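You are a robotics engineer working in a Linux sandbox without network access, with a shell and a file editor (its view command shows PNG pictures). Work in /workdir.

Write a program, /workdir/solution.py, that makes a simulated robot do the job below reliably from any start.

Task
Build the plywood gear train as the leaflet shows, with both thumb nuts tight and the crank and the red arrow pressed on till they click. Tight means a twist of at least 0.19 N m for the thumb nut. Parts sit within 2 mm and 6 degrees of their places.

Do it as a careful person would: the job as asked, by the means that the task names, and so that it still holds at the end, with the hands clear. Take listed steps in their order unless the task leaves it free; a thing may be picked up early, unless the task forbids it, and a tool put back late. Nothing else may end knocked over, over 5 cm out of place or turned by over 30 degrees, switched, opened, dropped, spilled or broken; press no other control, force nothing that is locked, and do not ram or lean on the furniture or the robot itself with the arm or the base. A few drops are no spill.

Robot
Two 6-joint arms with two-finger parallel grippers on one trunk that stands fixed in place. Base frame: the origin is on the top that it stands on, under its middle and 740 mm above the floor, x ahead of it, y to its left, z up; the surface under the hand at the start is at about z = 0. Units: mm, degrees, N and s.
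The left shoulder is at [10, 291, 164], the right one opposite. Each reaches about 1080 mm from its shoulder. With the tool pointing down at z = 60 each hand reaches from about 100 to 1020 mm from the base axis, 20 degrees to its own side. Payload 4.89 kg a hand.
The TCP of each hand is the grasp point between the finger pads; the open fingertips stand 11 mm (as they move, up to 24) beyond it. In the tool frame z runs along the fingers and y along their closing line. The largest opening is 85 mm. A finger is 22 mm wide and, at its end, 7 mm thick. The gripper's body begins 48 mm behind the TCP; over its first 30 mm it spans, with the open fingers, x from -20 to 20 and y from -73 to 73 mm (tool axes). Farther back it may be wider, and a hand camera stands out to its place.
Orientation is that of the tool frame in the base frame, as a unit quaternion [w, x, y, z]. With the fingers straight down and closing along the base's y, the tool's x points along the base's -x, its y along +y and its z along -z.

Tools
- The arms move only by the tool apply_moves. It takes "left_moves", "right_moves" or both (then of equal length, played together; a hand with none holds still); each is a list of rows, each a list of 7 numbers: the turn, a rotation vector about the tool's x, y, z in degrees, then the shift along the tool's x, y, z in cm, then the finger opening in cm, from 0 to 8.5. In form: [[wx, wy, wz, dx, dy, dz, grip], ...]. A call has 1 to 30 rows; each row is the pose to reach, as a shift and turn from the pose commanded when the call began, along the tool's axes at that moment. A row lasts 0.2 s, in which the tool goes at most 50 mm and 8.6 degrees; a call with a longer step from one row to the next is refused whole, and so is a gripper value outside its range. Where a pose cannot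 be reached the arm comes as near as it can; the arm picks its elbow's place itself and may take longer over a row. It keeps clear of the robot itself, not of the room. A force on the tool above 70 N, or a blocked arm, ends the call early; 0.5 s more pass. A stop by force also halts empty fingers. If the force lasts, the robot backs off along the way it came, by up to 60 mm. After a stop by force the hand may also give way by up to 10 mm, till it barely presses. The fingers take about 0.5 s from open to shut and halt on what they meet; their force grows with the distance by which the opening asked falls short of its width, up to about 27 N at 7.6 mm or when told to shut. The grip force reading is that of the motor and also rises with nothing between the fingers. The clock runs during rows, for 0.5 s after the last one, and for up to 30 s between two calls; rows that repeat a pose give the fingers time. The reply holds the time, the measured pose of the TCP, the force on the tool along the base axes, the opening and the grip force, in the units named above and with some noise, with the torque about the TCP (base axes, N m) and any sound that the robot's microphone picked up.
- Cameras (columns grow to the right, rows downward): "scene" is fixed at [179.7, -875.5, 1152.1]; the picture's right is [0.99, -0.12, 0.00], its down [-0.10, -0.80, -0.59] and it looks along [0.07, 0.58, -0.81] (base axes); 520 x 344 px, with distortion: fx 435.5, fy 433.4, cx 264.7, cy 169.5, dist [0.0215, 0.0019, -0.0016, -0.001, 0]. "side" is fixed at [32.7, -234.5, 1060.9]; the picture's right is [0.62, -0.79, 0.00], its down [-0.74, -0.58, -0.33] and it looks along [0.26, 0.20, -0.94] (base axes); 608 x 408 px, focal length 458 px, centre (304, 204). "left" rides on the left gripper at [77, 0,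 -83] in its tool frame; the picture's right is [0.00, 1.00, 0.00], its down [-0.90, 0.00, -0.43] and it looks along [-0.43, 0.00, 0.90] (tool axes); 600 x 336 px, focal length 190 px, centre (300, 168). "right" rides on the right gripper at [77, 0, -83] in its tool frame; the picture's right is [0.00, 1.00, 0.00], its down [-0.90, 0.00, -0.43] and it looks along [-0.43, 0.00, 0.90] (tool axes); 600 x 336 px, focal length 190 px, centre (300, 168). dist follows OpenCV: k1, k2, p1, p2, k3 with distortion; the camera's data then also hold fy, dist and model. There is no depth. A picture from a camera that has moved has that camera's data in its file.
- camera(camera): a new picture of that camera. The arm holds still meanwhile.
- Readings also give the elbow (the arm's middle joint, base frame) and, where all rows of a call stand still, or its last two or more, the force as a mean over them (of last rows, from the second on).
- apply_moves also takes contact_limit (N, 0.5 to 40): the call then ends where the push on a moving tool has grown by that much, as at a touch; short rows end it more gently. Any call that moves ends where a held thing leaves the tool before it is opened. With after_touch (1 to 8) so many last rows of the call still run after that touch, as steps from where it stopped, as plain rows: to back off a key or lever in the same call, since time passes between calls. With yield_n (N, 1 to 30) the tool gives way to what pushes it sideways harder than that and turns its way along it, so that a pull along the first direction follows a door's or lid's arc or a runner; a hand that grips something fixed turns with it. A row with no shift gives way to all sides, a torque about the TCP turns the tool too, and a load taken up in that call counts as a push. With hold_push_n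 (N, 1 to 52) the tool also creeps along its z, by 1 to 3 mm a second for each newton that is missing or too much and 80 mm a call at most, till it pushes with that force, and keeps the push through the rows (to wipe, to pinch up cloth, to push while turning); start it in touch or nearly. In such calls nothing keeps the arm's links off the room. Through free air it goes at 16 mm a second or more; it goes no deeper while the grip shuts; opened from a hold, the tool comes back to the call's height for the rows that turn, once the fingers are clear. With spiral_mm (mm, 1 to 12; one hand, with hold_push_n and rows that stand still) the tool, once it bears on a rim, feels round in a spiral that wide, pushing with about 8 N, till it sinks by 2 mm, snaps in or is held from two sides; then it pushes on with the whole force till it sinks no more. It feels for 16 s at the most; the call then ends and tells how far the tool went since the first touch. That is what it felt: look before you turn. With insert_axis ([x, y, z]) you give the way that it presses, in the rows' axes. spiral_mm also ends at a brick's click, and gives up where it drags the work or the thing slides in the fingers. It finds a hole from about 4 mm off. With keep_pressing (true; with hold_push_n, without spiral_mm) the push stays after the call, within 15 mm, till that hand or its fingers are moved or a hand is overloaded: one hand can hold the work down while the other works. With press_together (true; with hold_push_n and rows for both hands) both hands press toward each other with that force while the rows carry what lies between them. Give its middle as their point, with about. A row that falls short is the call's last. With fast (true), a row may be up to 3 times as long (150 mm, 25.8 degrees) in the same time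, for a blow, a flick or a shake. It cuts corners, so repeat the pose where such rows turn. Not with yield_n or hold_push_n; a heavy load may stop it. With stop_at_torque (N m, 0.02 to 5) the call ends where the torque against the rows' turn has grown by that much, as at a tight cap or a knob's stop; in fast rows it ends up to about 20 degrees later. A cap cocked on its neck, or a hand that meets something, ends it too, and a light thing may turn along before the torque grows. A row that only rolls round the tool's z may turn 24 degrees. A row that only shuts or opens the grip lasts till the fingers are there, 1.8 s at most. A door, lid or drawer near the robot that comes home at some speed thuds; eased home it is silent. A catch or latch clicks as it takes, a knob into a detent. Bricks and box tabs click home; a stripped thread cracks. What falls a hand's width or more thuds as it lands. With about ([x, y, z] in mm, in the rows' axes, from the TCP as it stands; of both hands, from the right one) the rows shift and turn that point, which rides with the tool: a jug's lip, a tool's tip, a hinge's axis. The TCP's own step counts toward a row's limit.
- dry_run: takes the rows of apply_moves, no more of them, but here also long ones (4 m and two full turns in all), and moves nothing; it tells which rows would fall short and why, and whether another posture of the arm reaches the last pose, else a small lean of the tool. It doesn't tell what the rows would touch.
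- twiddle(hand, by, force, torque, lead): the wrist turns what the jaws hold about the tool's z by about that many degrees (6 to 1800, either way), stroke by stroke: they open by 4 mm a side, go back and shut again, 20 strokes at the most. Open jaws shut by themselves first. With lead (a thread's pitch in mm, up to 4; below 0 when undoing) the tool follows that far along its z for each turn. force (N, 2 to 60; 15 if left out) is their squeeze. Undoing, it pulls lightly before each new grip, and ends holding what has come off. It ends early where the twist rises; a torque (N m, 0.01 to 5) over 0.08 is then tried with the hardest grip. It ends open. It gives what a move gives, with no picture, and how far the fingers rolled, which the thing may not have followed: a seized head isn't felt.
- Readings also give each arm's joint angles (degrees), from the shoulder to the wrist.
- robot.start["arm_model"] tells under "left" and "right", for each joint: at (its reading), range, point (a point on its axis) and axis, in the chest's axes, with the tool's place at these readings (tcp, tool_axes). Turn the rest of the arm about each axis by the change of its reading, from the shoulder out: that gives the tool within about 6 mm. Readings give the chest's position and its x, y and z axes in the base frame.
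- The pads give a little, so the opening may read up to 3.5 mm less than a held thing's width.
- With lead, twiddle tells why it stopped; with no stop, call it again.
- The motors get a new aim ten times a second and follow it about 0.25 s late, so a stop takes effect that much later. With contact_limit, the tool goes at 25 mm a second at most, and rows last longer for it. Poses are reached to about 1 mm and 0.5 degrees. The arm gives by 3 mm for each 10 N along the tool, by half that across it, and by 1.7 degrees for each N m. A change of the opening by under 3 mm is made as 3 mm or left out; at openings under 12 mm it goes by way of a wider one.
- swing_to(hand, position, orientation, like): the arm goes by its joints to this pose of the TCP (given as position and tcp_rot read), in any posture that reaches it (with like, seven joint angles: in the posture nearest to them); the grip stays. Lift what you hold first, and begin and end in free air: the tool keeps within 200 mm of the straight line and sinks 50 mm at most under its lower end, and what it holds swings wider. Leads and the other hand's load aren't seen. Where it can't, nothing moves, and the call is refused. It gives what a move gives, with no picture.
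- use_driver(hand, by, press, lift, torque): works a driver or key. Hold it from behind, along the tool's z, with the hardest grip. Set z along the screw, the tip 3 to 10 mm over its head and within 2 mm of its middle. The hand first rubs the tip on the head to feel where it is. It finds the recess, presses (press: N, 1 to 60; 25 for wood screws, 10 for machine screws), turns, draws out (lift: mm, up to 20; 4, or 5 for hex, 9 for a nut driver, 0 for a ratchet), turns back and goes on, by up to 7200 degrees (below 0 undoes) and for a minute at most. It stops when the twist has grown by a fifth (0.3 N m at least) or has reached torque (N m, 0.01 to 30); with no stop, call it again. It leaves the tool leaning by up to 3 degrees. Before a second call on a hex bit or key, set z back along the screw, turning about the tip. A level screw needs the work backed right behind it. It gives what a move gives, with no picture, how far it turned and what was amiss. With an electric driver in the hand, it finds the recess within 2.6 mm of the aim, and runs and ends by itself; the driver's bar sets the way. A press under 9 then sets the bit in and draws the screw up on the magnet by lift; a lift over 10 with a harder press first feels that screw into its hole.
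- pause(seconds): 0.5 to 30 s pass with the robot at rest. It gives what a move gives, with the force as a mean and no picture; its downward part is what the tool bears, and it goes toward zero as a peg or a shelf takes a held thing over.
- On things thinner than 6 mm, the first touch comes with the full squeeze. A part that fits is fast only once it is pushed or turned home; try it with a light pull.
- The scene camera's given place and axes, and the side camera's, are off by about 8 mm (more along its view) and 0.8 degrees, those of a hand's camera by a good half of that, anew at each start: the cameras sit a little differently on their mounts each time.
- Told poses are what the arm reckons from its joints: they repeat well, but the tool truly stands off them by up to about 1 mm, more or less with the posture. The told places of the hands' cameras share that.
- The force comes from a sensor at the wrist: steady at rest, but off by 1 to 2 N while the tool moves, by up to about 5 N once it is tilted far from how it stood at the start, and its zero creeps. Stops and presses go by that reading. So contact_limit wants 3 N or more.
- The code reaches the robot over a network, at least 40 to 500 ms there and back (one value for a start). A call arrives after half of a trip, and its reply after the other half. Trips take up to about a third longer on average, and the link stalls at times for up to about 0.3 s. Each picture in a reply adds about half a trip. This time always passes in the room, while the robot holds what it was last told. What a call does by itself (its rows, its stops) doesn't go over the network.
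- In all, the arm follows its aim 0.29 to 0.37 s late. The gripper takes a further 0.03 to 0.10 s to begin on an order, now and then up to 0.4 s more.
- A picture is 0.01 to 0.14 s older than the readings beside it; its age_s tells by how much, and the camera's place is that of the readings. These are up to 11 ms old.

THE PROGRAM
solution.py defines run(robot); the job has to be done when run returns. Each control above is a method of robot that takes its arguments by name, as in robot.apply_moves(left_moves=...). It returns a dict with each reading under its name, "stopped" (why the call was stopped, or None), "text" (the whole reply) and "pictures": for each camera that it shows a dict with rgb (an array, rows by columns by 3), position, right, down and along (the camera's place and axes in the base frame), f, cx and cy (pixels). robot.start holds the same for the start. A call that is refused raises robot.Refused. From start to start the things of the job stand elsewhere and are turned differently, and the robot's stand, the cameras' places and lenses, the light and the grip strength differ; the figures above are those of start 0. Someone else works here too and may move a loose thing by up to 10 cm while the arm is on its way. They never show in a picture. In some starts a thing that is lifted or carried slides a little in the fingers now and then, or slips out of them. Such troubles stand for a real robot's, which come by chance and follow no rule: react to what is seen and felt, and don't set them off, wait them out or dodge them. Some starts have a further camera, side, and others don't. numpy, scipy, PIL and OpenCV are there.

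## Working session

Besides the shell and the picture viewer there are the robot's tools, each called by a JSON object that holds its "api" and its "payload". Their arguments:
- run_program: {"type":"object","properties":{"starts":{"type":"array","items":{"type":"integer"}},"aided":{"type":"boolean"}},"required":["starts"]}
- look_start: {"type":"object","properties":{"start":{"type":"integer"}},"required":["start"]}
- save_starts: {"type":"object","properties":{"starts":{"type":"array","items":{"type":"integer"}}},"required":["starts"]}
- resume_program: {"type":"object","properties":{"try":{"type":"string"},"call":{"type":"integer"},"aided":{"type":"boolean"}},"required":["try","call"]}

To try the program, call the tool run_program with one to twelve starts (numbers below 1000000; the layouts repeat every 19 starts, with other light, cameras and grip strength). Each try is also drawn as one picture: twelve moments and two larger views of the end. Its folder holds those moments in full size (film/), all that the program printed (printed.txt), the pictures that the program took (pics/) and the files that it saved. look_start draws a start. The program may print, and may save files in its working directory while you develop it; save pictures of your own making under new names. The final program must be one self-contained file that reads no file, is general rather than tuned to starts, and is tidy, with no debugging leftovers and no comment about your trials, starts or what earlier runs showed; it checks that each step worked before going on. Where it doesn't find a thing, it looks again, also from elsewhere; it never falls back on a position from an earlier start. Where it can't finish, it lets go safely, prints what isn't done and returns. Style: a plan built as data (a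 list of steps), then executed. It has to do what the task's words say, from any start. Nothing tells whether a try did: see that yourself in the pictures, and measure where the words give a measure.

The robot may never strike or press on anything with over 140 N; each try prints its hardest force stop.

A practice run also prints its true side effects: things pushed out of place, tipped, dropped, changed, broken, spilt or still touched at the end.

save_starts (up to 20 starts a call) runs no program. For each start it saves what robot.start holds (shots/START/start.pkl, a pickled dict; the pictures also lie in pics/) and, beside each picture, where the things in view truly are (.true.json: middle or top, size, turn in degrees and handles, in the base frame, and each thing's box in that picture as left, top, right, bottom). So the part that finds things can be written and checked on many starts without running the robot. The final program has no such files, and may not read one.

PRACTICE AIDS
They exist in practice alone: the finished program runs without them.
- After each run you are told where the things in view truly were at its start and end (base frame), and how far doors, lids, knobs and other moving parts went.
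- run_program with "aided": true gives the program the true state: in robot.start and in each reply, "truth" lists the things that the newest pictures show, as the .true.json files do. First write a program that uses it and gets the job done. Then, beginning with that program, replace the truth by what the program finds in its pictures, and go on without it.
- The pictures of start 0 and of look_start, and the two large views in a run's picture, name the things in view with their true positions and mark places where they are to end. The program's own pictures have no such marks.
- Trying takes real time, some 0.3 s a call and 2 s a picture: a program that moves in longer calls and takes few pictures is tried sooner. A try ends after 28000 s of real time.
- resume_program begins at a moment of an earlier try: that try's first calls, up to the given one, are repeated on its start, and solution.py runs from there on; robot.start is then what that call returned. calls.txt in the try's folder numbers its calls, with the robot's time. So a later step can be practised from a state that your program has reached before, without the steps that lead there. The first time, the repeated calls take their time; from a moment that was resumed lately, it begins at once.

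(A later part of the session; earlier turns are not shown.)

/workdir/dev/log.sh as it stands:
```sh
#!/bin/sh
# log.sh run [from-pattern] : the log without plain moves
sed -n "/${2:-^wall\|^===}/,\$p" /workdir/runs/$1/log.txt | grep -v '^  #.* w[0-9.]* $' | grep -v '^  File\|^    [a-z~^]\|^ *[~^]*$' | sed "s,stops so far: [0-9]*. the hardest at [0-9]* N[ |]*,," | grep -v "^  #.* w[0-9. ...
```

```bash
cd /workdir; cat src/d_vision2.py; sh dev/log.sh 039_start280 2>/dev/null | tail -70
```

```text
# ----------------------------------------------------------------------------
# Searching: colour tells where to look, and many poses are tried there.
# ----------------------------------------------------------------------------

TABLE = (90, 560, -700, 760)        # where things are looked for: x and y from and to,
WIDER = (30, 720, -760, 800)        # and where one may have rolled
BACK = (380, 610, -400, 500)        # where the leaflet is looked for
PLAIN = 0.62                        # how sure a find is that needs no rival
BOARDS = (BRIDGE_BOARD, GEAR_BOARD)


def rotations(vectors):
    return Rotation.from_rotvec(vectors, degrees=True).as_matrix()


class Search:
    """A search in some pictures among known things. It covers the table, the boards and the things beneath."""

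    def __init__(self, views, known, beneath=()):
        self.views = views
        self.beneath = beneath
        self.solids, self.floors = [], []
        self.open = {view: view.open_pixels([]) for view in views}
        self.random = np.random.default_rng(0)
        for thing in known:
            self.add(thing)

    def add(self, thing):
        """What a known thing covers in the pictures is left out from now on, unless it is searched on."""
        solids, searched = thing.solids(), thing.kind in BOARDS or thing in self.beneath
        floors = solids[:1] if thing.kind in (BASE, *BOARDS) else solids if searched else []
        self.floors += [(thing.kind, solid) for solid in floors]
        if thing.kind not in BOARDS:
            self.solids += solids
            for view, solid in itertools.product(self.views, solids[len(floors) if searched else 0:]):
                corners = apply(inverse(view.camera) @ solid.pose, solid.corners(1.0))
                if corners[:, 2].max() > 30:
                    corners[:, 2] = np.maximum(corners[:, 2], 30)
                    cv2.fillConvexPoly(self.open[view], cv2.convexHull(view.pixels(corners).round().astype("i4")), 0)

    def floor(self, kind, points):
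        """The height at which the kind would rest at the points."""
        heights = np.zeros(points.shape[:-1])
        for owner, solid in self.floors:
            local = np.abs((points[..., :2] - solid.pose[:2, 3]) @ solid.pose[:2, :2])
            beyond = np.linalg.norm(local, axis=-1) - solid.half[0] if solid.round else (local - solid.half[:2]).max(-1)
            top = CRADLE_TOP if (kind, owner) == (BRIDGE, BRIDGE_BOARD) else solid.top
            heights = np.maximum(heights, top * (beyond < -2.5))
        return heights

    def resting(self, kind, turns, anchors, places):
        """Poses with these turns, with the anchor points over these places, let down onto the table."""
        poses = np.tile(np.eye(4), (len(turns), 1, 1))
        poses[:, :3, :3] = turns
        poses[:, :2, 3] = places - (turns @ anchors[..., None])[:, :2, 0]
        if not kind.yaws:
            hull = kind.hull @ turns.transpose(0, 2, 1) + poses[:, None, :3, 3]
            poses[:, 2, 3] = (self.floor(kind, hull) - hull[..., 2]).max(1)
        return poses

    def settled(self, kind, pose):
        """The nearest pose in which the kind rests level."""
        return self.resting(kind, levelled(pose)[None, :3, :3], kind.middle, apply(pose, kind.middle)[:2])[0]

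    def seeds(self, kind, patch, area):
        """Places in the area that look like the patch, the likeliest first."""
        colour, size = patch.colour, patch.size
        step = max(2.5, size / 12)
        grid = np.dstack(np.meshgrid(np.arange(*area[:2], step), np.arange(*area[2:], step), 0.0))
        grid[..., 2] = self.floor(kind, grid) + patch.height
        total, weight = 0, 0.02
        for view in self.views:
            pixels = view.project(grid)
            seen = sample(self.open[view], pixels) * (250 / np.linalg.norm(grid - view.camera[:3, 3], axis=2)) ** 3
            total, weight = total + seen * sample(view.paint(colour), pixels), weight + seen
        middle, around = (cv2.GaussianBlur(total / weight, (0, 0), k * size / step) for k in (0.4, 1.2))
        response = middle - around
        peaks = (response > 0.07) & (response >= cv2.dilate(response, np.ones((1 + int(2 * size / step),) * 2)))
        peaks &= response > 0.25 * response.max()
        return grid[peaks][np.argsort(-response[peaks])][:10]

    def best_views(self, kind, place, count):
        """The views that show most of the kind at that place."""
        ring = place + np.column_stack([circle(0.7 * kind.radius, corners=12), np.zeros(12)])
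        worth = {view: sample(self.open[view], view.project(ring)[None]).mean() ** 2
                 / (norm(view.camera[:3, 3] - place) + kind.radius) for view in self.views}
        ranked = sorted(self.views, key=worth.get, reverse=True)[:count]
        return [view for view in ranked if worth[view] > 0.4 * worth[ranked[0]]]

    def scores(self, kind, poses, views):
        """How much of the right colours and edges each pose covers."""
        shape, total = kind.shape, np.zeros(len(poses))
        for view in views:
            local = inverse(view.camera) @ poses
            turns, origins = local[:, :3, :3].transpose(0, 2, 1), local[:, None, :3, 3]
            eyes = -(origins @ local[:, :3, :3])[:, 0]
            for colour, spots in shape.spots.items():
                pixels = view.pixels(spots[:, :3] @ turns + origins)
                worth = (sample(view.paint(colour), pixels) - 0.4) * sample(self.open[view], pixels)
                area = np.maximum(cosines(eyes, spots[:, :3], spots[:, 3:6]), 0) * spots[:, 6]
                total += 2 * (worth * area).sum(1) / spots[:, 6].sum() / len(shape.spots)
            points, along, lengths = shape.outline(eyes, 1 + len(shape.edges) // 130 * 2)
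            points = points @ turns + origins
            pixels = view.pixels(points)
            along = (view.pixels(points + along @ turns) - pixels) * points[..., 2:] / view.f
            sector = np.round(np.arctan2(along[..., 1], along[..., 0]) * 8 / np.pi).astype(int) % 8
            column, row = np.moveaxis(np.clip(pixels + 0.5, 0, view.size - 1).astype(int), 2, 0)
            worth = (view.edge_maps()[sector, row, column] - 0.3) * sample(self.open[view], pixels)
            total += 2 * (worth * lengths * np.linalg.norm(along, axis=2)).sum(1) / shape.edges[:, 12].sum()
        return total / len(views)

    def climb(self, kind, patch, turns, seed, views, tilting, keep=10, brood=20):
        """Starts from each turn at the seed and improves the best poses by trial. Returns them, the best first."""
        anchor, size = patch.points.mean(0), patch.size
        anchors = anchor + (self.random.choice(patch.points, len(turns)) - anchor) * self.random.random((len(turns), 1))
        poses = self.resting(kind, turns, anchors, seed[:2])
        poses = poses[np.argsort(-self.scores(kind, poses, views))[:keep]]
        for scale in (1, 0.8, 0.6, 0.4, 0.3, 0.2, 0.12, 0.07):
            young = np.repeat(poses, brood, 0)
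            steps = self.random.normal(0, scale, (len(young), 5)) * (np.arange(len(young)) % brood > 0)[:, None]
            turns = rotations(steps[:, 2:] * (tilting, tilting, 1) * min(13, 700 / kind.radius)) @ young[:, :3, :3]
            places = (young[:, :3, :3] @ anchor + young[:, :3, 3])[:, :2] + steps[:, :2] * (2 + 0.2 * size)
            young = self.resting(kind, turns, anchor, places)
            scores = self.scores(kind, young, views).reshape(-1, brood)
            poses = young[scores.argmax(1) + brood * np.arange(len(scores))]
        return poses[np.argsort(-scores.max(1))]

    def sureness(self, kind, pose, views, support):
        """How sure a fitted pose is. Enough of the kind has to be in sight and to have the right colours."""
        facing, seen, agreeing = 1e-6, 1e-6, 0
        for view, (colour, spots) in itertools.product(views, kind.shape.spots.items()):
            eye = apply(inverse(pose), view.camera[:3, 3])
            area = np.maximum(cosines(eye[None], spots[:, :3], spots[:, 3:6]), 0) * spots[:, 6]
            pixels = view.project(apply(pose, spots[:, :3]))[None]
            in_sight = area * sample(self.open[view], pixels)
            facing, seen = facing + area.sum(), seen + in_sight.sum()
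            agreeing += (in_sight * sample(view.paint(colour), pixels)).sum()
        likeness = ramp(seen / facing, 0.1, 0.5) * ramp(agreeing / seen, 0.15, 0.45)
        return likeness * (support + 0.3 * self.scores(kind, pose[None], views)[0]) - 0.03 * (off_level(pose) > 4)

    def polish(self, kind, pose, views):
        """Fits a pose to the edges, level if it is nearly so. Returns it and how sure it is."""
        widths = FROM_AFAR if kind.radius > 100 else (2.5, 2, 1.5, 1, 1)
        if off_level(pose) > 4:
            pose, support = fit(kind, pose, views, self.solids, LYING, widths)
        if off_level(pose) <= 4:
            pose, support = fit(kind, self.settled(kind, pose), views, self.solids, FLAT, widths)
        return pose, self.sureness(kind, pose, views, support)

    def spun(self, kind, pose, views):
        """The pose turned about its axis to where it fits best."""
        if kind is LEAFLET or not kind.period:
            return pose
        spins = pose @ np.array([turn(angle * Z) for angle in np.arange(0, kind.period, 2.0)])
        return spins[self.scores(kind, spins, views).argmax()]

    def examine(self, kind, patch, seed):
        """The pose that fits best at the seed, and how sure it is."""
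        large = kind.radius > 100
        views = self.best_views(kind, seed, 4 if large else 3)
        if not views:
            return None, 0.0
        upright = rotations(np.outer(np.linspace(*kind.yaws or (0, 360), 900 if large else 180), Z))
        starts = [(upright, False)]
        if not kind.yaws:
            starts.append((Rotation.random(700, self.random).as_matrix(), True))
            if not kind.reversible:
                starts.append((upright @ rotations([180, 0, 0]), False))
        found = []
        for turns, tilting in starts:
            poses = self.climb(kind, patch, turns, seed, views, tilting, keep=12 if tilting else 6)
            for pose in poses[:3 if tilting or large else 1]:
                found.append(self.polish(kind, self.spun(kind, pose, views), views))
        return max(found, key=lambda result: result[1])

    def may_stand(self, kind, pose, area):
        """The large things stand on the bare mat and in their area; the wall beyond it is as pale as they are."""
        return not kind.yaws or (pose[0, 3] < area[1] and not self.floor(kind, pose[None, :3, 3]).any())

    def find(self, kind, area=TABLE, doubted=()):
        """The likeliest thing of the kind in the area, or None, and how sure that is.
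        It is less likely at a doubted place."""
        best, surest, likeliest = None, 0.0, 0.0
        for patch, seed in ((patch, seed) for patch in kind.patches for seed in self.seeds(kind, patch, area)):
            pose, sure = self.examine(kind, patch, seed)
            likely = sure * 0.6 ** sum(norm(seed - place) < 35 for place in doubted)
            if likely > likeliest and self.may_stand(kind, pose, area):
                best, surest, likeliest = Thing(kind, pose), sure, likely
            if likely > PLAIN and kind.radius < 100:
                break
        return best, surest

    def hanging(self, kind, seat, top):
        """The pose that fits best on the pin through the seat, upright or cocked, and how sure it is."""
        found, count = [], 2500
        for tilt in (0.5, min(8, 250 / kind.radius)):
            spins = np.outer(self.random.uniform(0, 360 * (kind.radius < 100), count), Z)
            poses = np.tile(seat, (count, 1, 1))
            poses[:, :3, :3] = rotations(self.random.normal(0, tilt, (count, 3))) @ rotations(spins) @ seat[:3, :3]
            poses[:, 2, 3] = self.random.uniform(seat[2, 3], top, count)
            for start in poses[np.argsort(-self.scores(kind, poses, self.views))[:8]]:
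                pose, support = fit(kind, start, self.views, self.solids, (1, 1, 4, tilt, tilt, 8))
                found.append((pose, self.sureness(kind, pose, self.views, support)))
        return max(found, key=lambda result: result[1])
  #428 dry_run every row is in reach
   felt False miss [-0.2  0.5  0.5] 
   sups seize [0.56, 0.47] 
DROP the thumb nut tight on the second post at 432 [ 419.7 -331.6  204.7]
  #433 910s  r1  p[ 419.8 -331.6  204.6] F[0.3 1.3 0.8] T[-0.18 -0.04  0.1 ] w37.7 heard: thud
TROUBLE #435 the thumb nut slipped out of the fingers
the thumb nut tight on the second post: the thumb nut slipped out of the fingers
 spot 438 0.33 thumb nut c[ 392.52 -335.12   27.97] yaw -39.7 tilt 82.7 ~err[-303.5   43.9   22. ] yaw 102 tilt 180
 spot 448 0.10 thumb nut c[ 392.52 -335.12   27.97] yaw -39.7 tilt 82.7 ~err[-303.5   43.9   22. ] yaw 102 tilt 180
 round 0 thumb nut c[ 392.52 -335.12   27.97] yaw -39.7 tilt 82.7 ~err[-303.5   43.9   22. ] yaw 102 tilt 180
TROUBLE #448 the thumb nut is no longer where it was
the thumb nut tight on the second post: the thumb nut is no longer where it was
 base sup [0.63, 0.63, 0.63, 0.63, 0.63] d [-0.21  0.18] -0.01 err[-1.1 -0.2 -0. ] yaw -6 tilt 0
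 hanging 0.00 [391.22 -98.96  59.5 ] yaw -164 tilt 0.8
 stock [('base', [279.0, -88.0, 37.0]), ('leaflet', [601.0, -94.0, 131.0]), ('gear board', [308.0, 259.0, 8.0]), ('bridge board', [305.0, -320.0, 15.0]), ('arrow', [243.0, -441.0, 22.0]), ('crank', [275.0, -355.0, 27.0]), ('thumb nut', [695.0, -379.0, 6.0])]
 spot 513 0.67 thumb nut c[ 696.39 -378.99    6.  ] yaw 59.8 tilt 180.0 ~err[ 0.4  0.  -0. ] yaw 102 tilt 180
 spot 516 0.73 thumb nut c[ 695.97 -379.04    6.  ] yaw 59.2 tilt 180.0 ~err[-0. -0. -0.] yaw 102 tilt 180
 spot 519 0.76 thumb nut c[ 695.84 -379.05    6.  ] yaw 58.6 tilt 180.0 ~err[-0.2 -0.  -0. ] yaw 102 tilt 180
TROUBLE #519 the thumb nut is no longer where it was
the thumb nut tight on the second post: the thumb nut is no longer where it was
 base sup [0.64, 0.64, 0.64, 0.53, 0.5] d [ 0.11 -0.12] 0.08 err[-1.  -0.3  0. ] yaw -6 tilt 0
 hanging 0.01 [390.96 -99.78  59.59] yaw 26 tilt 0.5
 stock [('base', [279.0, -88.0, 37.0]), ('leaflet', [601.0, -94.0, 131.0]), ('gear board', [308.0, 259.0, 8.0]), ('bridge board', [305.0, -320.0, 15.0]), ('arrow', [243.0, -441.0, 22.0]), ('crank', [274.0, -355.0, 27.0]), ('thumb nut', [695.0, -379.0, 6.0])]
 spot 585 0.66 thumb nut c[ 696.12 -378.88    6.  ] yaw 124.7 tilt 180.0 ~err[ 0.1  0.1 -0. ] yaw 102 tilt 180
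 spot 588 0.66 thumb nut c[ 696.02 -378.74    6.  ] yaw 125.9 tilt 180.0 ~err[ 0.   0.3 -0. ] yaw 102 tilt 180
 spot 591 0.67 thumb nut c[ 696.   -378.72    6.  ] yaw 127.4 tilt 180.0 ~err[-0.   0.3 -0. ] yaw 102 tilt 180
TROUBLE #591 the thumb nut is no longer where it was
the thumb nut tight on the second post: the thumb nut is no longer where it was
 base sup [0.66, 0.66, 0.66, 0.54, 0.51] d [0.21 0.19] -0.05 err[-0.8 -0.1  0. ] yaw -6 tilt 0
 hanging 0.01 [390.84 -99.35  59.75] yaw -41 tilt 1.1
 stock [('base', [279.0, -88.0, 37.0]), ('leaflet', [601.0, -94.0, 131.0]), ('gear board', [308.0, 259.0, 8.0]), ('bridge board', [305.0, -320.0, 15.0]), ('arrow', [243.0, -441.0, 22.0]), ('crank', [275.0, -355.0, 27.0]), ('thumb nut', [344.0, -450.0, 30.0])]
 spot 657 0.39 thumb nut c[ 371.41 -366.96   28.68] yaw -30.5 tilt 63.8 ~err[-324.6   12.    22.7] yaw 102 tilt 180
 spot 660 0.13 thumb nut c[ 371.41 -366.96   28.68] yaw -30.5 tilt 63.8 ~err[-324.6   12.    22.7] yaw 102 tilt 180
 spot 663 0.23 thumb nut c[ 231.9  -355.93   27.96] yaw -6.2 tilt 141.7 ~err[  63.9 -278.9  -40. ] yaw -52 tilt 0
 spot 666 0.31 thumb nut c[ 275.25 -442.33   29.94] yaw -12.8 tilt 117.2 ~err[ 107.3 -365.3  -38.1] yaw -52 tilt 0
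 spot 669 0.14 thumb nut c[ 275.25 -442.33   29.94] yaw -12.8 tilt 117.2 ~err[ 107.3 -365.3  -38.1] yaw -52 tilt 0
 spot 672 0.13 thumb nut c[ 275.25 -442.33   29.94] yaw -12.8 tilt 117.2 ~err[ 107.3 -365.3  -38.1] yaw -52 tilt 0
 spot 675 0.10 thumb nut c[ 275.25 -442.33   29.94] yaw -12.8 tilt 117.2 ~err[ 107.3 -365.3  -38.1] yaw -52 tilt 0
TROUBLE #675 the thumb nut is no longer where it was
the thumb nut tight on the second post: the thumb nut is no longer where it was
 base sup [0.67, 0.67, 0.53, 0.51, 0.54] d [0.15 0.06] -0.02 err[-0.6 -0.1  0. ] yaw -6 tilt 0
 hanging 0.02 [390.81 -98.33  59.55] yaw 10 tilt 27.8
 stock [('base', [279.0, -88.0, 37.0]), ('leaflet', [601.0, -94.0, 131.0]), ('gear board', [308.0, 259.0, 8.0]), ('bridge board', [305.0, -320.0, 15.0]), ('arrow', [243.0, -441.0, 22.0]), ('crank', [275.0, -355.0, 27.0]), ('thumb nut', [695.0, -379.0, 6.0])]
 spot 740 0.71 thumb nut c[ 695.68 -378.81    6.  ] yaw 103.2 tilt 180.0 ~err[-0.3  0.2 -0. ] yaw 102 tilt 180
 spot 743 0.71 thumb nut c[ 695.68 -378.8     6.  ] yaw 103.0 tilt 180.0 ~err[-0.3  0.2 -0. ] yaw 102 tilt 180
 spot 746 0.71 thumb nut c[ 695.7 -378.8    6. ] yaw 102.8 tilt 180.0 ~err[-0.3  0.2 -0. ] yaw 102 tilt 180
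TROUBLE #746 the thumb nut is no longer where it was
the thumb nut tight on the second post: the thumb nut is no longer where it was
 base sup [0.65, 0.65, 0.65, 0.55, 0.52] d [-0.41  0.  ] 0.02 err[-1.  -0.1  0. ] yaw -6 tilt 0
 hanging 0.01 [390.97 -99.68  59.7 ] yaw -95 tilt 0.6
 stock [('base', [279.0, -88.0, 37.0]), ('leaflet', [601.0, -94.0, 131.0]), ('gear board', [308.0, 259.0, 8.0]), ('bridge board', [305.0, -320.0, 15.0]), ('arrow', [243.0, -441.0, 22.0]), ('crank', [274.0, -355.0, 27.0]), ('thumb nut', [393.0, -257.0, 29.0])]
 spot 811 0.44 thumb nut c[ 364.44 -362.64   28.92] yaw -4.3 tilt 64.9 ~err[-331.6   16.4   22.9] yaw 102 tilt 180
 spot 814 0.18 thumb nut c[ 364.4  -362.65   28.83] yaw -4.5 tilt 65.0 ~err[-331.6   16.4   22.8] yaw 102 tilt 180
 spot 824 0.08 thumb nut c[ 364.4  -362.65   28.83] yaw -4.5 tilt 65.0 ~err[-331.6   16.4   22.8] yaw 102 tilt 180
 round 0 thumb nut c[ 364.4  -362.65   28.83] yaw -4.5 tilt 65.0 ~err[-331.6   16.4   22.8] yaw 102 tilt 180
TROUBLE #824 the thumb nut is no longer where it was
the thumb nut tight on the second post: the thumb nut is no longer where it was
 base sup [0.68, 0.68, 0.68, 0.56, 0.56] d [-0.   -0.23] -0.11 err[-1.  -0.3  0. ] yaw -6 tilt 0
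 hanging 0.00 [ 390.49 -100.02   59.61] yaw 125 tilt 32.7
 stock [('base', [279.0, -88.0, 37.0]), ('leaflet', [601.0, -94.0, 131.0]), ('gear board', [308.0, 259.0, 8.0]), ('bridge board', [305.0, -320.0, 15.0]), ('arrow', [243.0, -441.0, 22.0]), ('crank', [275.0, -355.0, 27.0]), ('thumb nut', [340.0, -450.0, 30.0])]
 spot 889 0.36 thumb nut c[ 373.91 -367.11   28.78] yaw 15.6 tilt 64.9 ~err[-322.1   11.9   22.8] yaw 102 tilt 180
 spot 892 0.13 thumb nut c[ 373.91 -367.11   28.78] yaw 15.6 tilt 64.9 ~err[-322.1   11.9   22.8] yaw 102 tilt 180
 spot 895 0.19 thumb nut c[ 393.56 -390.12   23.38] yaw 74.2 tilt 60.0 ~err[-302.4  -11.1   17.4] yaw 102 tilt 180
 spot 898 0.17 thumb nut c[ 392.79 -389.62   21.45] yaw 75.1 tilt 60.2 ~err[-303.2  -10.6   15.5] yaw 102 tilt 180
 spot 907 0.06 thumb nut c[ 392.79 -389.62   21.45] yaw 75.1 tilt 60.2 ~err[-303.2  -10.6   15.5] yaw 102 tilt 180
 round 0 thumb nut c[ 392.79 -389.62   21.45] yaw 75.1 tilt 60.2 ~err[-303.2  -10.6   15.5] yaw 102 tilt 180
TROUBLE #907 the thumb nut is no longer where it was
the thumb nut tight on the second post: the thumb nut is no longer where it was
Stopped, because the thumb nut tight on the second post went wrong 8 times. Not done: the thumb nut tight on the second post; the arrow pressed on the output gear; the crank pressed on the drive pinion.
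END clock 1823.4 cpu 262 MB 354
```

```bash
cd /workdir; ls runs/039_start280 runs/039_start280/film; ls runs/039_start280/pics | tail -70 | head -40; cat dev/rv.py; cat src/b_shapes.py | sed -n 1,200p
```

```text
runs/039_start280:
calls.txt
film
film.png
log.txt
pics
printed.txt
solution.py
spy.pkl

runs/039_start280/film:
00_0s.png
01_53s.png
02_94s.png
03_179s.png
04_258s.png
05_408s.png
06_565s.png
07_895s.png
08_1057s.png
09_1310s.png
10_1540s.png
11_1823s.png
857_right.json
857_right.png
860_right.json
860_right.png
863_right.json
863_right.png
867_right.json
867_right.png
870_right.json
870_right.png
873_right.json
873_right.png
877_right.json
877_right.png
881_right.json
881_right.png
884_right.json
884_right.png
888_right.json
888_right.png
891_right.json
891_right.png
894_right.json
894_right.png
898_left.json
898_left.png
901_left.json
901_left.png
904_left.json
904_left.png
907_left.json
907_left.png
910_left.json
910_left.png
913_left.json
913_left.png
917_right.json
917_right.png
920_right.json
920_right.png
# reload the views of a run
exec(open('/workdir/dev/data.py').read())
ALLKINDS={k.name:k for k in(BASE,LEAFLET,GEAR_BOARD,BRIDGE_BOARD,*KIT)}
class Stub:
    class Refused(Exception): pass
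    def __init__(s,n): s.start=pickle.load(open(f'/workdir/shots/{n%19}/start.pkl','rb'))
class Run:
    def __init__(s,name):
        s.name=name; s.dir='/workdir/runs/'+name; s.d=pickle.load(open(s.dir+'/spy.pkl','rb')); s.meta={m['n']:m for m in s.d['views']}; s.stub=Stub(int(name.split('start')[1]))
        s.files=sorted(f for f in glob.glob(s.dir+'/pics/*.png') if ('left' in f or 'right' in f) and not os.path.basename(f).startswith('000'))
        s.files.sort(key=lambda f:int(os.path.basename(f).split('_')[0])); s.files=dict(zip(s.meta,s.files[-len(s.meta):]))
    def bench(s,n):
        st=s.meta[n]['state']; b=Builder(s.stub)
        b.things=[Thing(ALLKINDS[k],np.array(p)) for k,p in st['things']]; b.base=b.things[0] if b.things else None; b.left=st['left']; b.walls=room_walls(b.left,b.things[1]) if b.things else []
        b.fitted={PLAN[i]:b.things[j] for i,j in st['fitted'].items()}
        for a,d in zip(b.arms,st['arms']):
            a.mount,a.cast,a.home,a.grip,a.hold,a.pose,a.opening=d['mount'],d['cast'],d['home'],d['grip'],d['hold'],d['pose'],d['opening']; a.aim=a.pose; a.load=None if d['load'] is None else b.things[d['load']]
        return b
    def view(s,n,b=None):
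        m=s.meta[n]; c=s.bench(n); arm=c.arms[m['cam']=='right']; cam=m['tool']@CAMERA_MOUNT
        p=dict(rgb=cv2.imread(s.files[n])[...,::-1].copy(),right=cam[:3,0],down=cam[:3,1],along=cam[:3,2],position=cam[:3,3],f=m['f'],cx=m['centre'][0]+.5,cy=m['centre'][1]+.5)
        v=View(p,arm,c.other(arm)); v.n=n; v.truth=m['truth']; v.tag=m['tag']; v.b=c
        if b: v.arm=b.arms[m['cam']=='right']
        return v
    def near(s,v,kind,place):
        return min((t for t in v.b.things if t.kind is kind),key=lambda t:norm(t.middle[:2]-place[:2]))
def zoom(v,centre,items=(),k=6,size=240,stretch=False):
    u=v.project(np.array(centre,float)[None])[0]; M=np.array([[k,0,size/2-k*u[0]],[0,k,size/2-k*u[1]]],float)
    im=cv2.warpAffine(v.rgb[...,::-1].copy(),M,(size,size),flags=cv2.INTER_CUBIC)
    if stretch: im=cv2.normalize(im,None,0,255,cv2.NORM_MINMAX)
    for kind,p in items:
        pts,_,off,tr=v.compare(kind,p,[],1)
        if len(pts):
            for q,w in zip(v.project(pts),tr): cv2.circle(im,tuple(np.round(M@[*q,1]).astype(int).tolist()),1,(255,0,255) if w>.2 else (255,255,0),-1)
    return im


# ----------------------------------------------------------------------------
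# The kit. A part's frame lies on its underside, on its axis; the base's x runs
# away from the end that its white arrow points to.
# ----------------------------------------------------------------------------

PLATE_TOP = 20.0
WASHER_TOP = 21.8
BRIDGE_SEAT = 56.0
NUT_SEAT = 62.0
SHOULDER = 79.8
SQUARE_TOP = 90.8
BOARD_TOP = 16.0
CRADLE_TOP = 25.0
AXLES = (-63.9, -21.3, 21.3, 63.9)
AXLE_TOPS = (46.0, 62.0, 62.0, 58.5)
POSTS = (-111.9, 111.9)
POST_TOP = 74.0
PAINTS = {      # log(red / green) and log(blue / green) of a pale and a deep shade, and the spread round them
    "red": ((0.62, -0.1), (1.3, -0.2), 0.22), "blue": ((-0.3, 0.3), (-0.6, 0.6), 0.2),
    "yellow": ((0.08, -0.7), (0.27, -1.3), 0.22), "brass": ((-0.03, -0.47), (0.22, -1.1), 0.23),
    "green": ((-0.38, -0.33), (-0.55, -0.5), 0.12), "brown": ((0.28, -0.25), (0.42, -0.48), 0.11),
    "wood": ((0.01, -0.15), (0.16, -0.32), 0.1), "black": ((-0.04, -0.02), (0.03, 0), 0.15),
    "white": ((0, 0), (0.05, -0.08), 0.1), "grey": ((0, 0), (0.01, -0.01), 0.09),
    "paper": ((0.02, -0.04), (0.2, -0.3), 0.14), "mat": ((-0.18, -0.08), (-0.31, -0.14), 0.09),
}


def circle(radius, x=0.0, y=0.0, corners=24):
    angle = np.arange(corners) * 2 * np.pi / corners
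    return np.column_stack([x + radius * np.cos(angle), y + radius * np.sin(angle)])


def oblong(hx, hy, corner=0.0):
    return np.array([(sx * (hx - corner), sy * (hy - corner)) + corner * toward(start + a)[:2]
                     for sx, sy, start in ((1, 1, 0), (-1, 1, 90), (-1, -1, 180), (1, -1, 270))
                     for a in ((0, 30, 60, 90) if corner else (0,))])


def cog(teeth, flank, phase):
    """A wheel's outline; the flank lists (radius, half width) from a tooth's root to its tip."""
    tooth = [(r, -w) for r, w in flank] + flank[::-1]
    return np.array([r * toward(phase + k * 360 / teeth + math.degrees(math.asin(w / r)))[:2]
                     for k in range(teeth) for r, w in tooth])


SMALL_WHEEL = cog(10, [(11.4, 2.2), (15.0, 2.2), (17.5, 0.65)], 0)
BIG_WHEEL = cog(18, [(23.3, 2.65), (27.0, 2.15), (29.45, 0.68)], 10)


def cosines(eyes, points, normals):
    """How squarely each eye looks at each point's face."""
    squares = (eyes ** 2).sum(1)[:, None] - 2 * eyes @ points.T + (points ** 2).sum(1)
    return (eyes @ normals.T - (points * normals).sum(1)) / np.sqrt(squares + 1e-6)


class Shape:
    """What a camera can see of a thing: sharp edges, round walls, painted spots, and its bulk."""

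    def __init__(self, spacing=2.0):
        self.spacing = spacing
        self.edges = np.zeros((0, 13))
        self.walls = np.zeros((0, 5))
        self.spots = {}
        self.solids = []

    def line(self, a, b, face, other):
        """An edge, seen where one of the two faces that meet at it is."""
        a, b = np.asarray(a, float), np.asarray(b, float)
        count = max(1, round(norm(b - a) / self.spacing))
        rows = [np.r_[a + (b - a) * (k + 0.5) / count, unit(b - a), face, other, norm(b - a) / count]
                for k in range(count)]
        self.edges = np.vstack([self.edges, rows])

    def rim(self, outline, z, face=Z, walled=False, closed=True):
        corners = np.column_stack([outline, np.full(len(outline), z)])
        for a, b in zip(corners, np.roll(corners, -1, 0) if closed else corners[1:]):
            self.line(a, b, face, np.cross(unit(b - a), Z) if walled else face)

    def wall(self, radius, z0, z1, x=0.0, y=0.0):
        """A round wall, whose outline depends on the eye."""
        count = max(2, round((z1 - z0) / self.spacing))
        rows = [(x, y, z0 + (z1 - z0) * (k + 0.5) / count, radius, (z1 - z0) / count) for k in range(count)]
        self.walls = np.vstack([self.walls, rows])

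    def paint(self, colour, points, normals, area):
        rows = np.column_stack([points, np.broadcast_to(normals, np.shape(points)),
                                np.full(len(points), area / len(points))])
        self.spots[colour] = np.vstack([self.spots.get(colour, np.zeros((0, 7))), rows])

    def paint_ring(self, colour, inner, outer, z, face=Z, y=0.0):
        k = np.arange(24)
        radius = np.sqrt(inner ** 2 + (outer ** 2 - inner ** 2) * (k + 0.5) / len(k))
        points = np.column_stack([radius * np.cos(2.4 * k), y + radius * np.sin(2.4 * k), np.full(len(k), z)])
        self.paint(colour, points, face, np.pi * (outer ** 2 - inner ** 2))

    def paint_wall(self, colour, radius, z0, z1, y=0.0):
        k = np.arange(24)
        normals = np.column_stack([np.cos(2.4 * k), np.sin(2.4 * k), np.zeros(len(k))])
        points = normals * radius + np.outer(z0 + (z1 - z0) * (k + 0.5) / len(k), Z) + y * Y
        self.paint(colour, points, normals, 2 * np.pi * radius * (z1 - z0))

    def paint_patch(self, colour, xs, ys, z, face=Z):
        points = [(x, y, z) for x in np.linspace(*xs) for y in np.linspace(*ys)]
        self.paint(colour, np.array(points), face, (xs[1] - xs[0]) * (ys[1] - ys[0]))

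    def drum(self, colour, radius, height, hole):
        self.wall(radius, 0, height)
        self.paint_wall(colour, radius, 0, height)
        self.solids.append(cylinder(radius, 0, height))
        for z, face in ((0, -Z), (height, Z)):
            self.rim(circle(radius), z, face, walled=True)
            self.rim(hole, z, face)
            self.paint_ring(colour, norm(hole[0]), radius, z, face)

    def wheel(self, colour, outline, z0, covered=3.5):
        radii = np.hypot(*outline.T)
        self.solids.append(cylinder(radii.max(), z0, z0 + 6))
        for z, face, inner in ((z0, -Z, 3.5), (z0 + 6, Z, covered)):
            self.rim(outline, z, face)
            self.paint_ring(colour, inner, radii.min() + 1.5, z, face)

    def shaft(self, shoulder, foot):
        top = shoulder + 11
        self.wall(7, foot, shoulder - 1.4)
        self.paint_wall("wood", 7, foot, shoulder)
        self.rim(circle(7, corners=16), shoulder - 1.4, walled=True)
        self.rim(oblong(3.1, 3.95), top)
        for sx, sy in itertools.product((-1, 1), repeat=2):
            self.line((4 * sx, 3.95 * sy, shoulder), (4 * sx, 3.95 * sy, top - 1), sx * X, sy * Y)
        self.solids += [cylinder(7, foot, shoulder - 1), box(-4, 4, -4, 4, shoulder - 1, top - 0.5)]

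    def outline(self, eyes, step=1):
        """For each eye in the shape's frame: edge points, their directions and their seen lengths."""
        edges = self.edges[::step]
        points, along = (np.broadcast_to(edges[:, k:k + 3], (len(eyes), len(edges), 3)) for k in (0, 3))
        facing = np.maximum(*(cosines(eyes, edges[:, :3], edges[:, k:k + 3]) for k in (6, 9)))
        parts = [(points, along, (facing > 0.12) * edges[:, 12] * step)]
        offset = eyes[:, None, :2] - self.walls[:, :2]
        radius, far = self.walls[:, 3], np.linalg.norm(offset, axis=2) + 1e-6
        for side in (-1, 1):
            angle = np.arctan2(offset[..., 1], offset[..., 0]) + side * np.arccos(np.minimum(1, radius / far))
            points = self.walls[:, :3] + radius[:, None] * np.stack([np.cos(angle), np.sin(angle), 0 * angle], 2)
            parts.append((points, np.broadcast_to(Z, points.shape), (far > 2 * radius) * self.walls[:, 4]))
        return [np.concatenate(column, 1) for column in zip(*parts)]

    def hull(self):
        """Points on the outside of the bulk."""
        points = []
        for solid in self.solids:
            hx, hy, hz = solid.half
            ring = circle(hx, corners=16) if solid.round else [
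                (x, y) for x in np.linspace(-hx, hx, 2 + int(hx / 6)) for y in (-hy, hy)]
            levels = np.linspace(-hz, hz, 2 + int(hz / 8))
            points.append(apply(solid.pose, [(x, y, z) for x, y in ring for z in levels]))
        return np.vstack(points)


def ring_shape(colour, radius, height):
    shape = Shape()
    shape.drum(colour, radius, height, circle(3.55, corners=10))
    return shape


def nut_shape():
    """A disc that stands on a collar."""
    shape = Shape()
    shape.wall(12.6, 3.2, 11.3)
    shape.paint_wall("brass", 12.6, 2.5, 12)
    collar = np.column_stack([circle(7.2, corners=24), np.zeros(24)])
    for (a, b), z in itertools.product(zip(collar, np.roll(collar, -1, 0)), (0, 2.7)):
        shape.line(a + z * Z, b + z * Z, unit(a + b), unit(a + b))
    for z, edge, face in ((0, 3.2, -Z), (12, 11.3, Z)):
        shape.rim(circle(12.6), edge, face, walled=True)
        shape.rim(circle(3.7, corners=10), z, face)
        shape.paint_ring("brass", 3.7, 12.6, z, face)
    shape.solids += [cylinder(12.6, 2.5, 12), cylinder(7.2, 0, 2.5)]
    return shape


def shaft_gear_shape(colour, outline, shoulder):
    shape = Shape(2.5)
    shape.wheel(colour, outline, 0, covered=7.5)
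    shape.rim(circle(3.2, corners=10), 0, -Z)
    shape.shaft(shoulder, 6)
    return shape


def square_shape():
    """The end of a shaft, from its shoulder up."""
    shape = Shape(1.2)
    shape.shaft(0, -8)
    return shape


def double_gear_shape():
    shape = Shape(3.0)
    shape.wheel("wood", BIG_WHEEL, 0, covered=17)
    shape.wheel("yellow", SMALL_WHEEL, 9)
```

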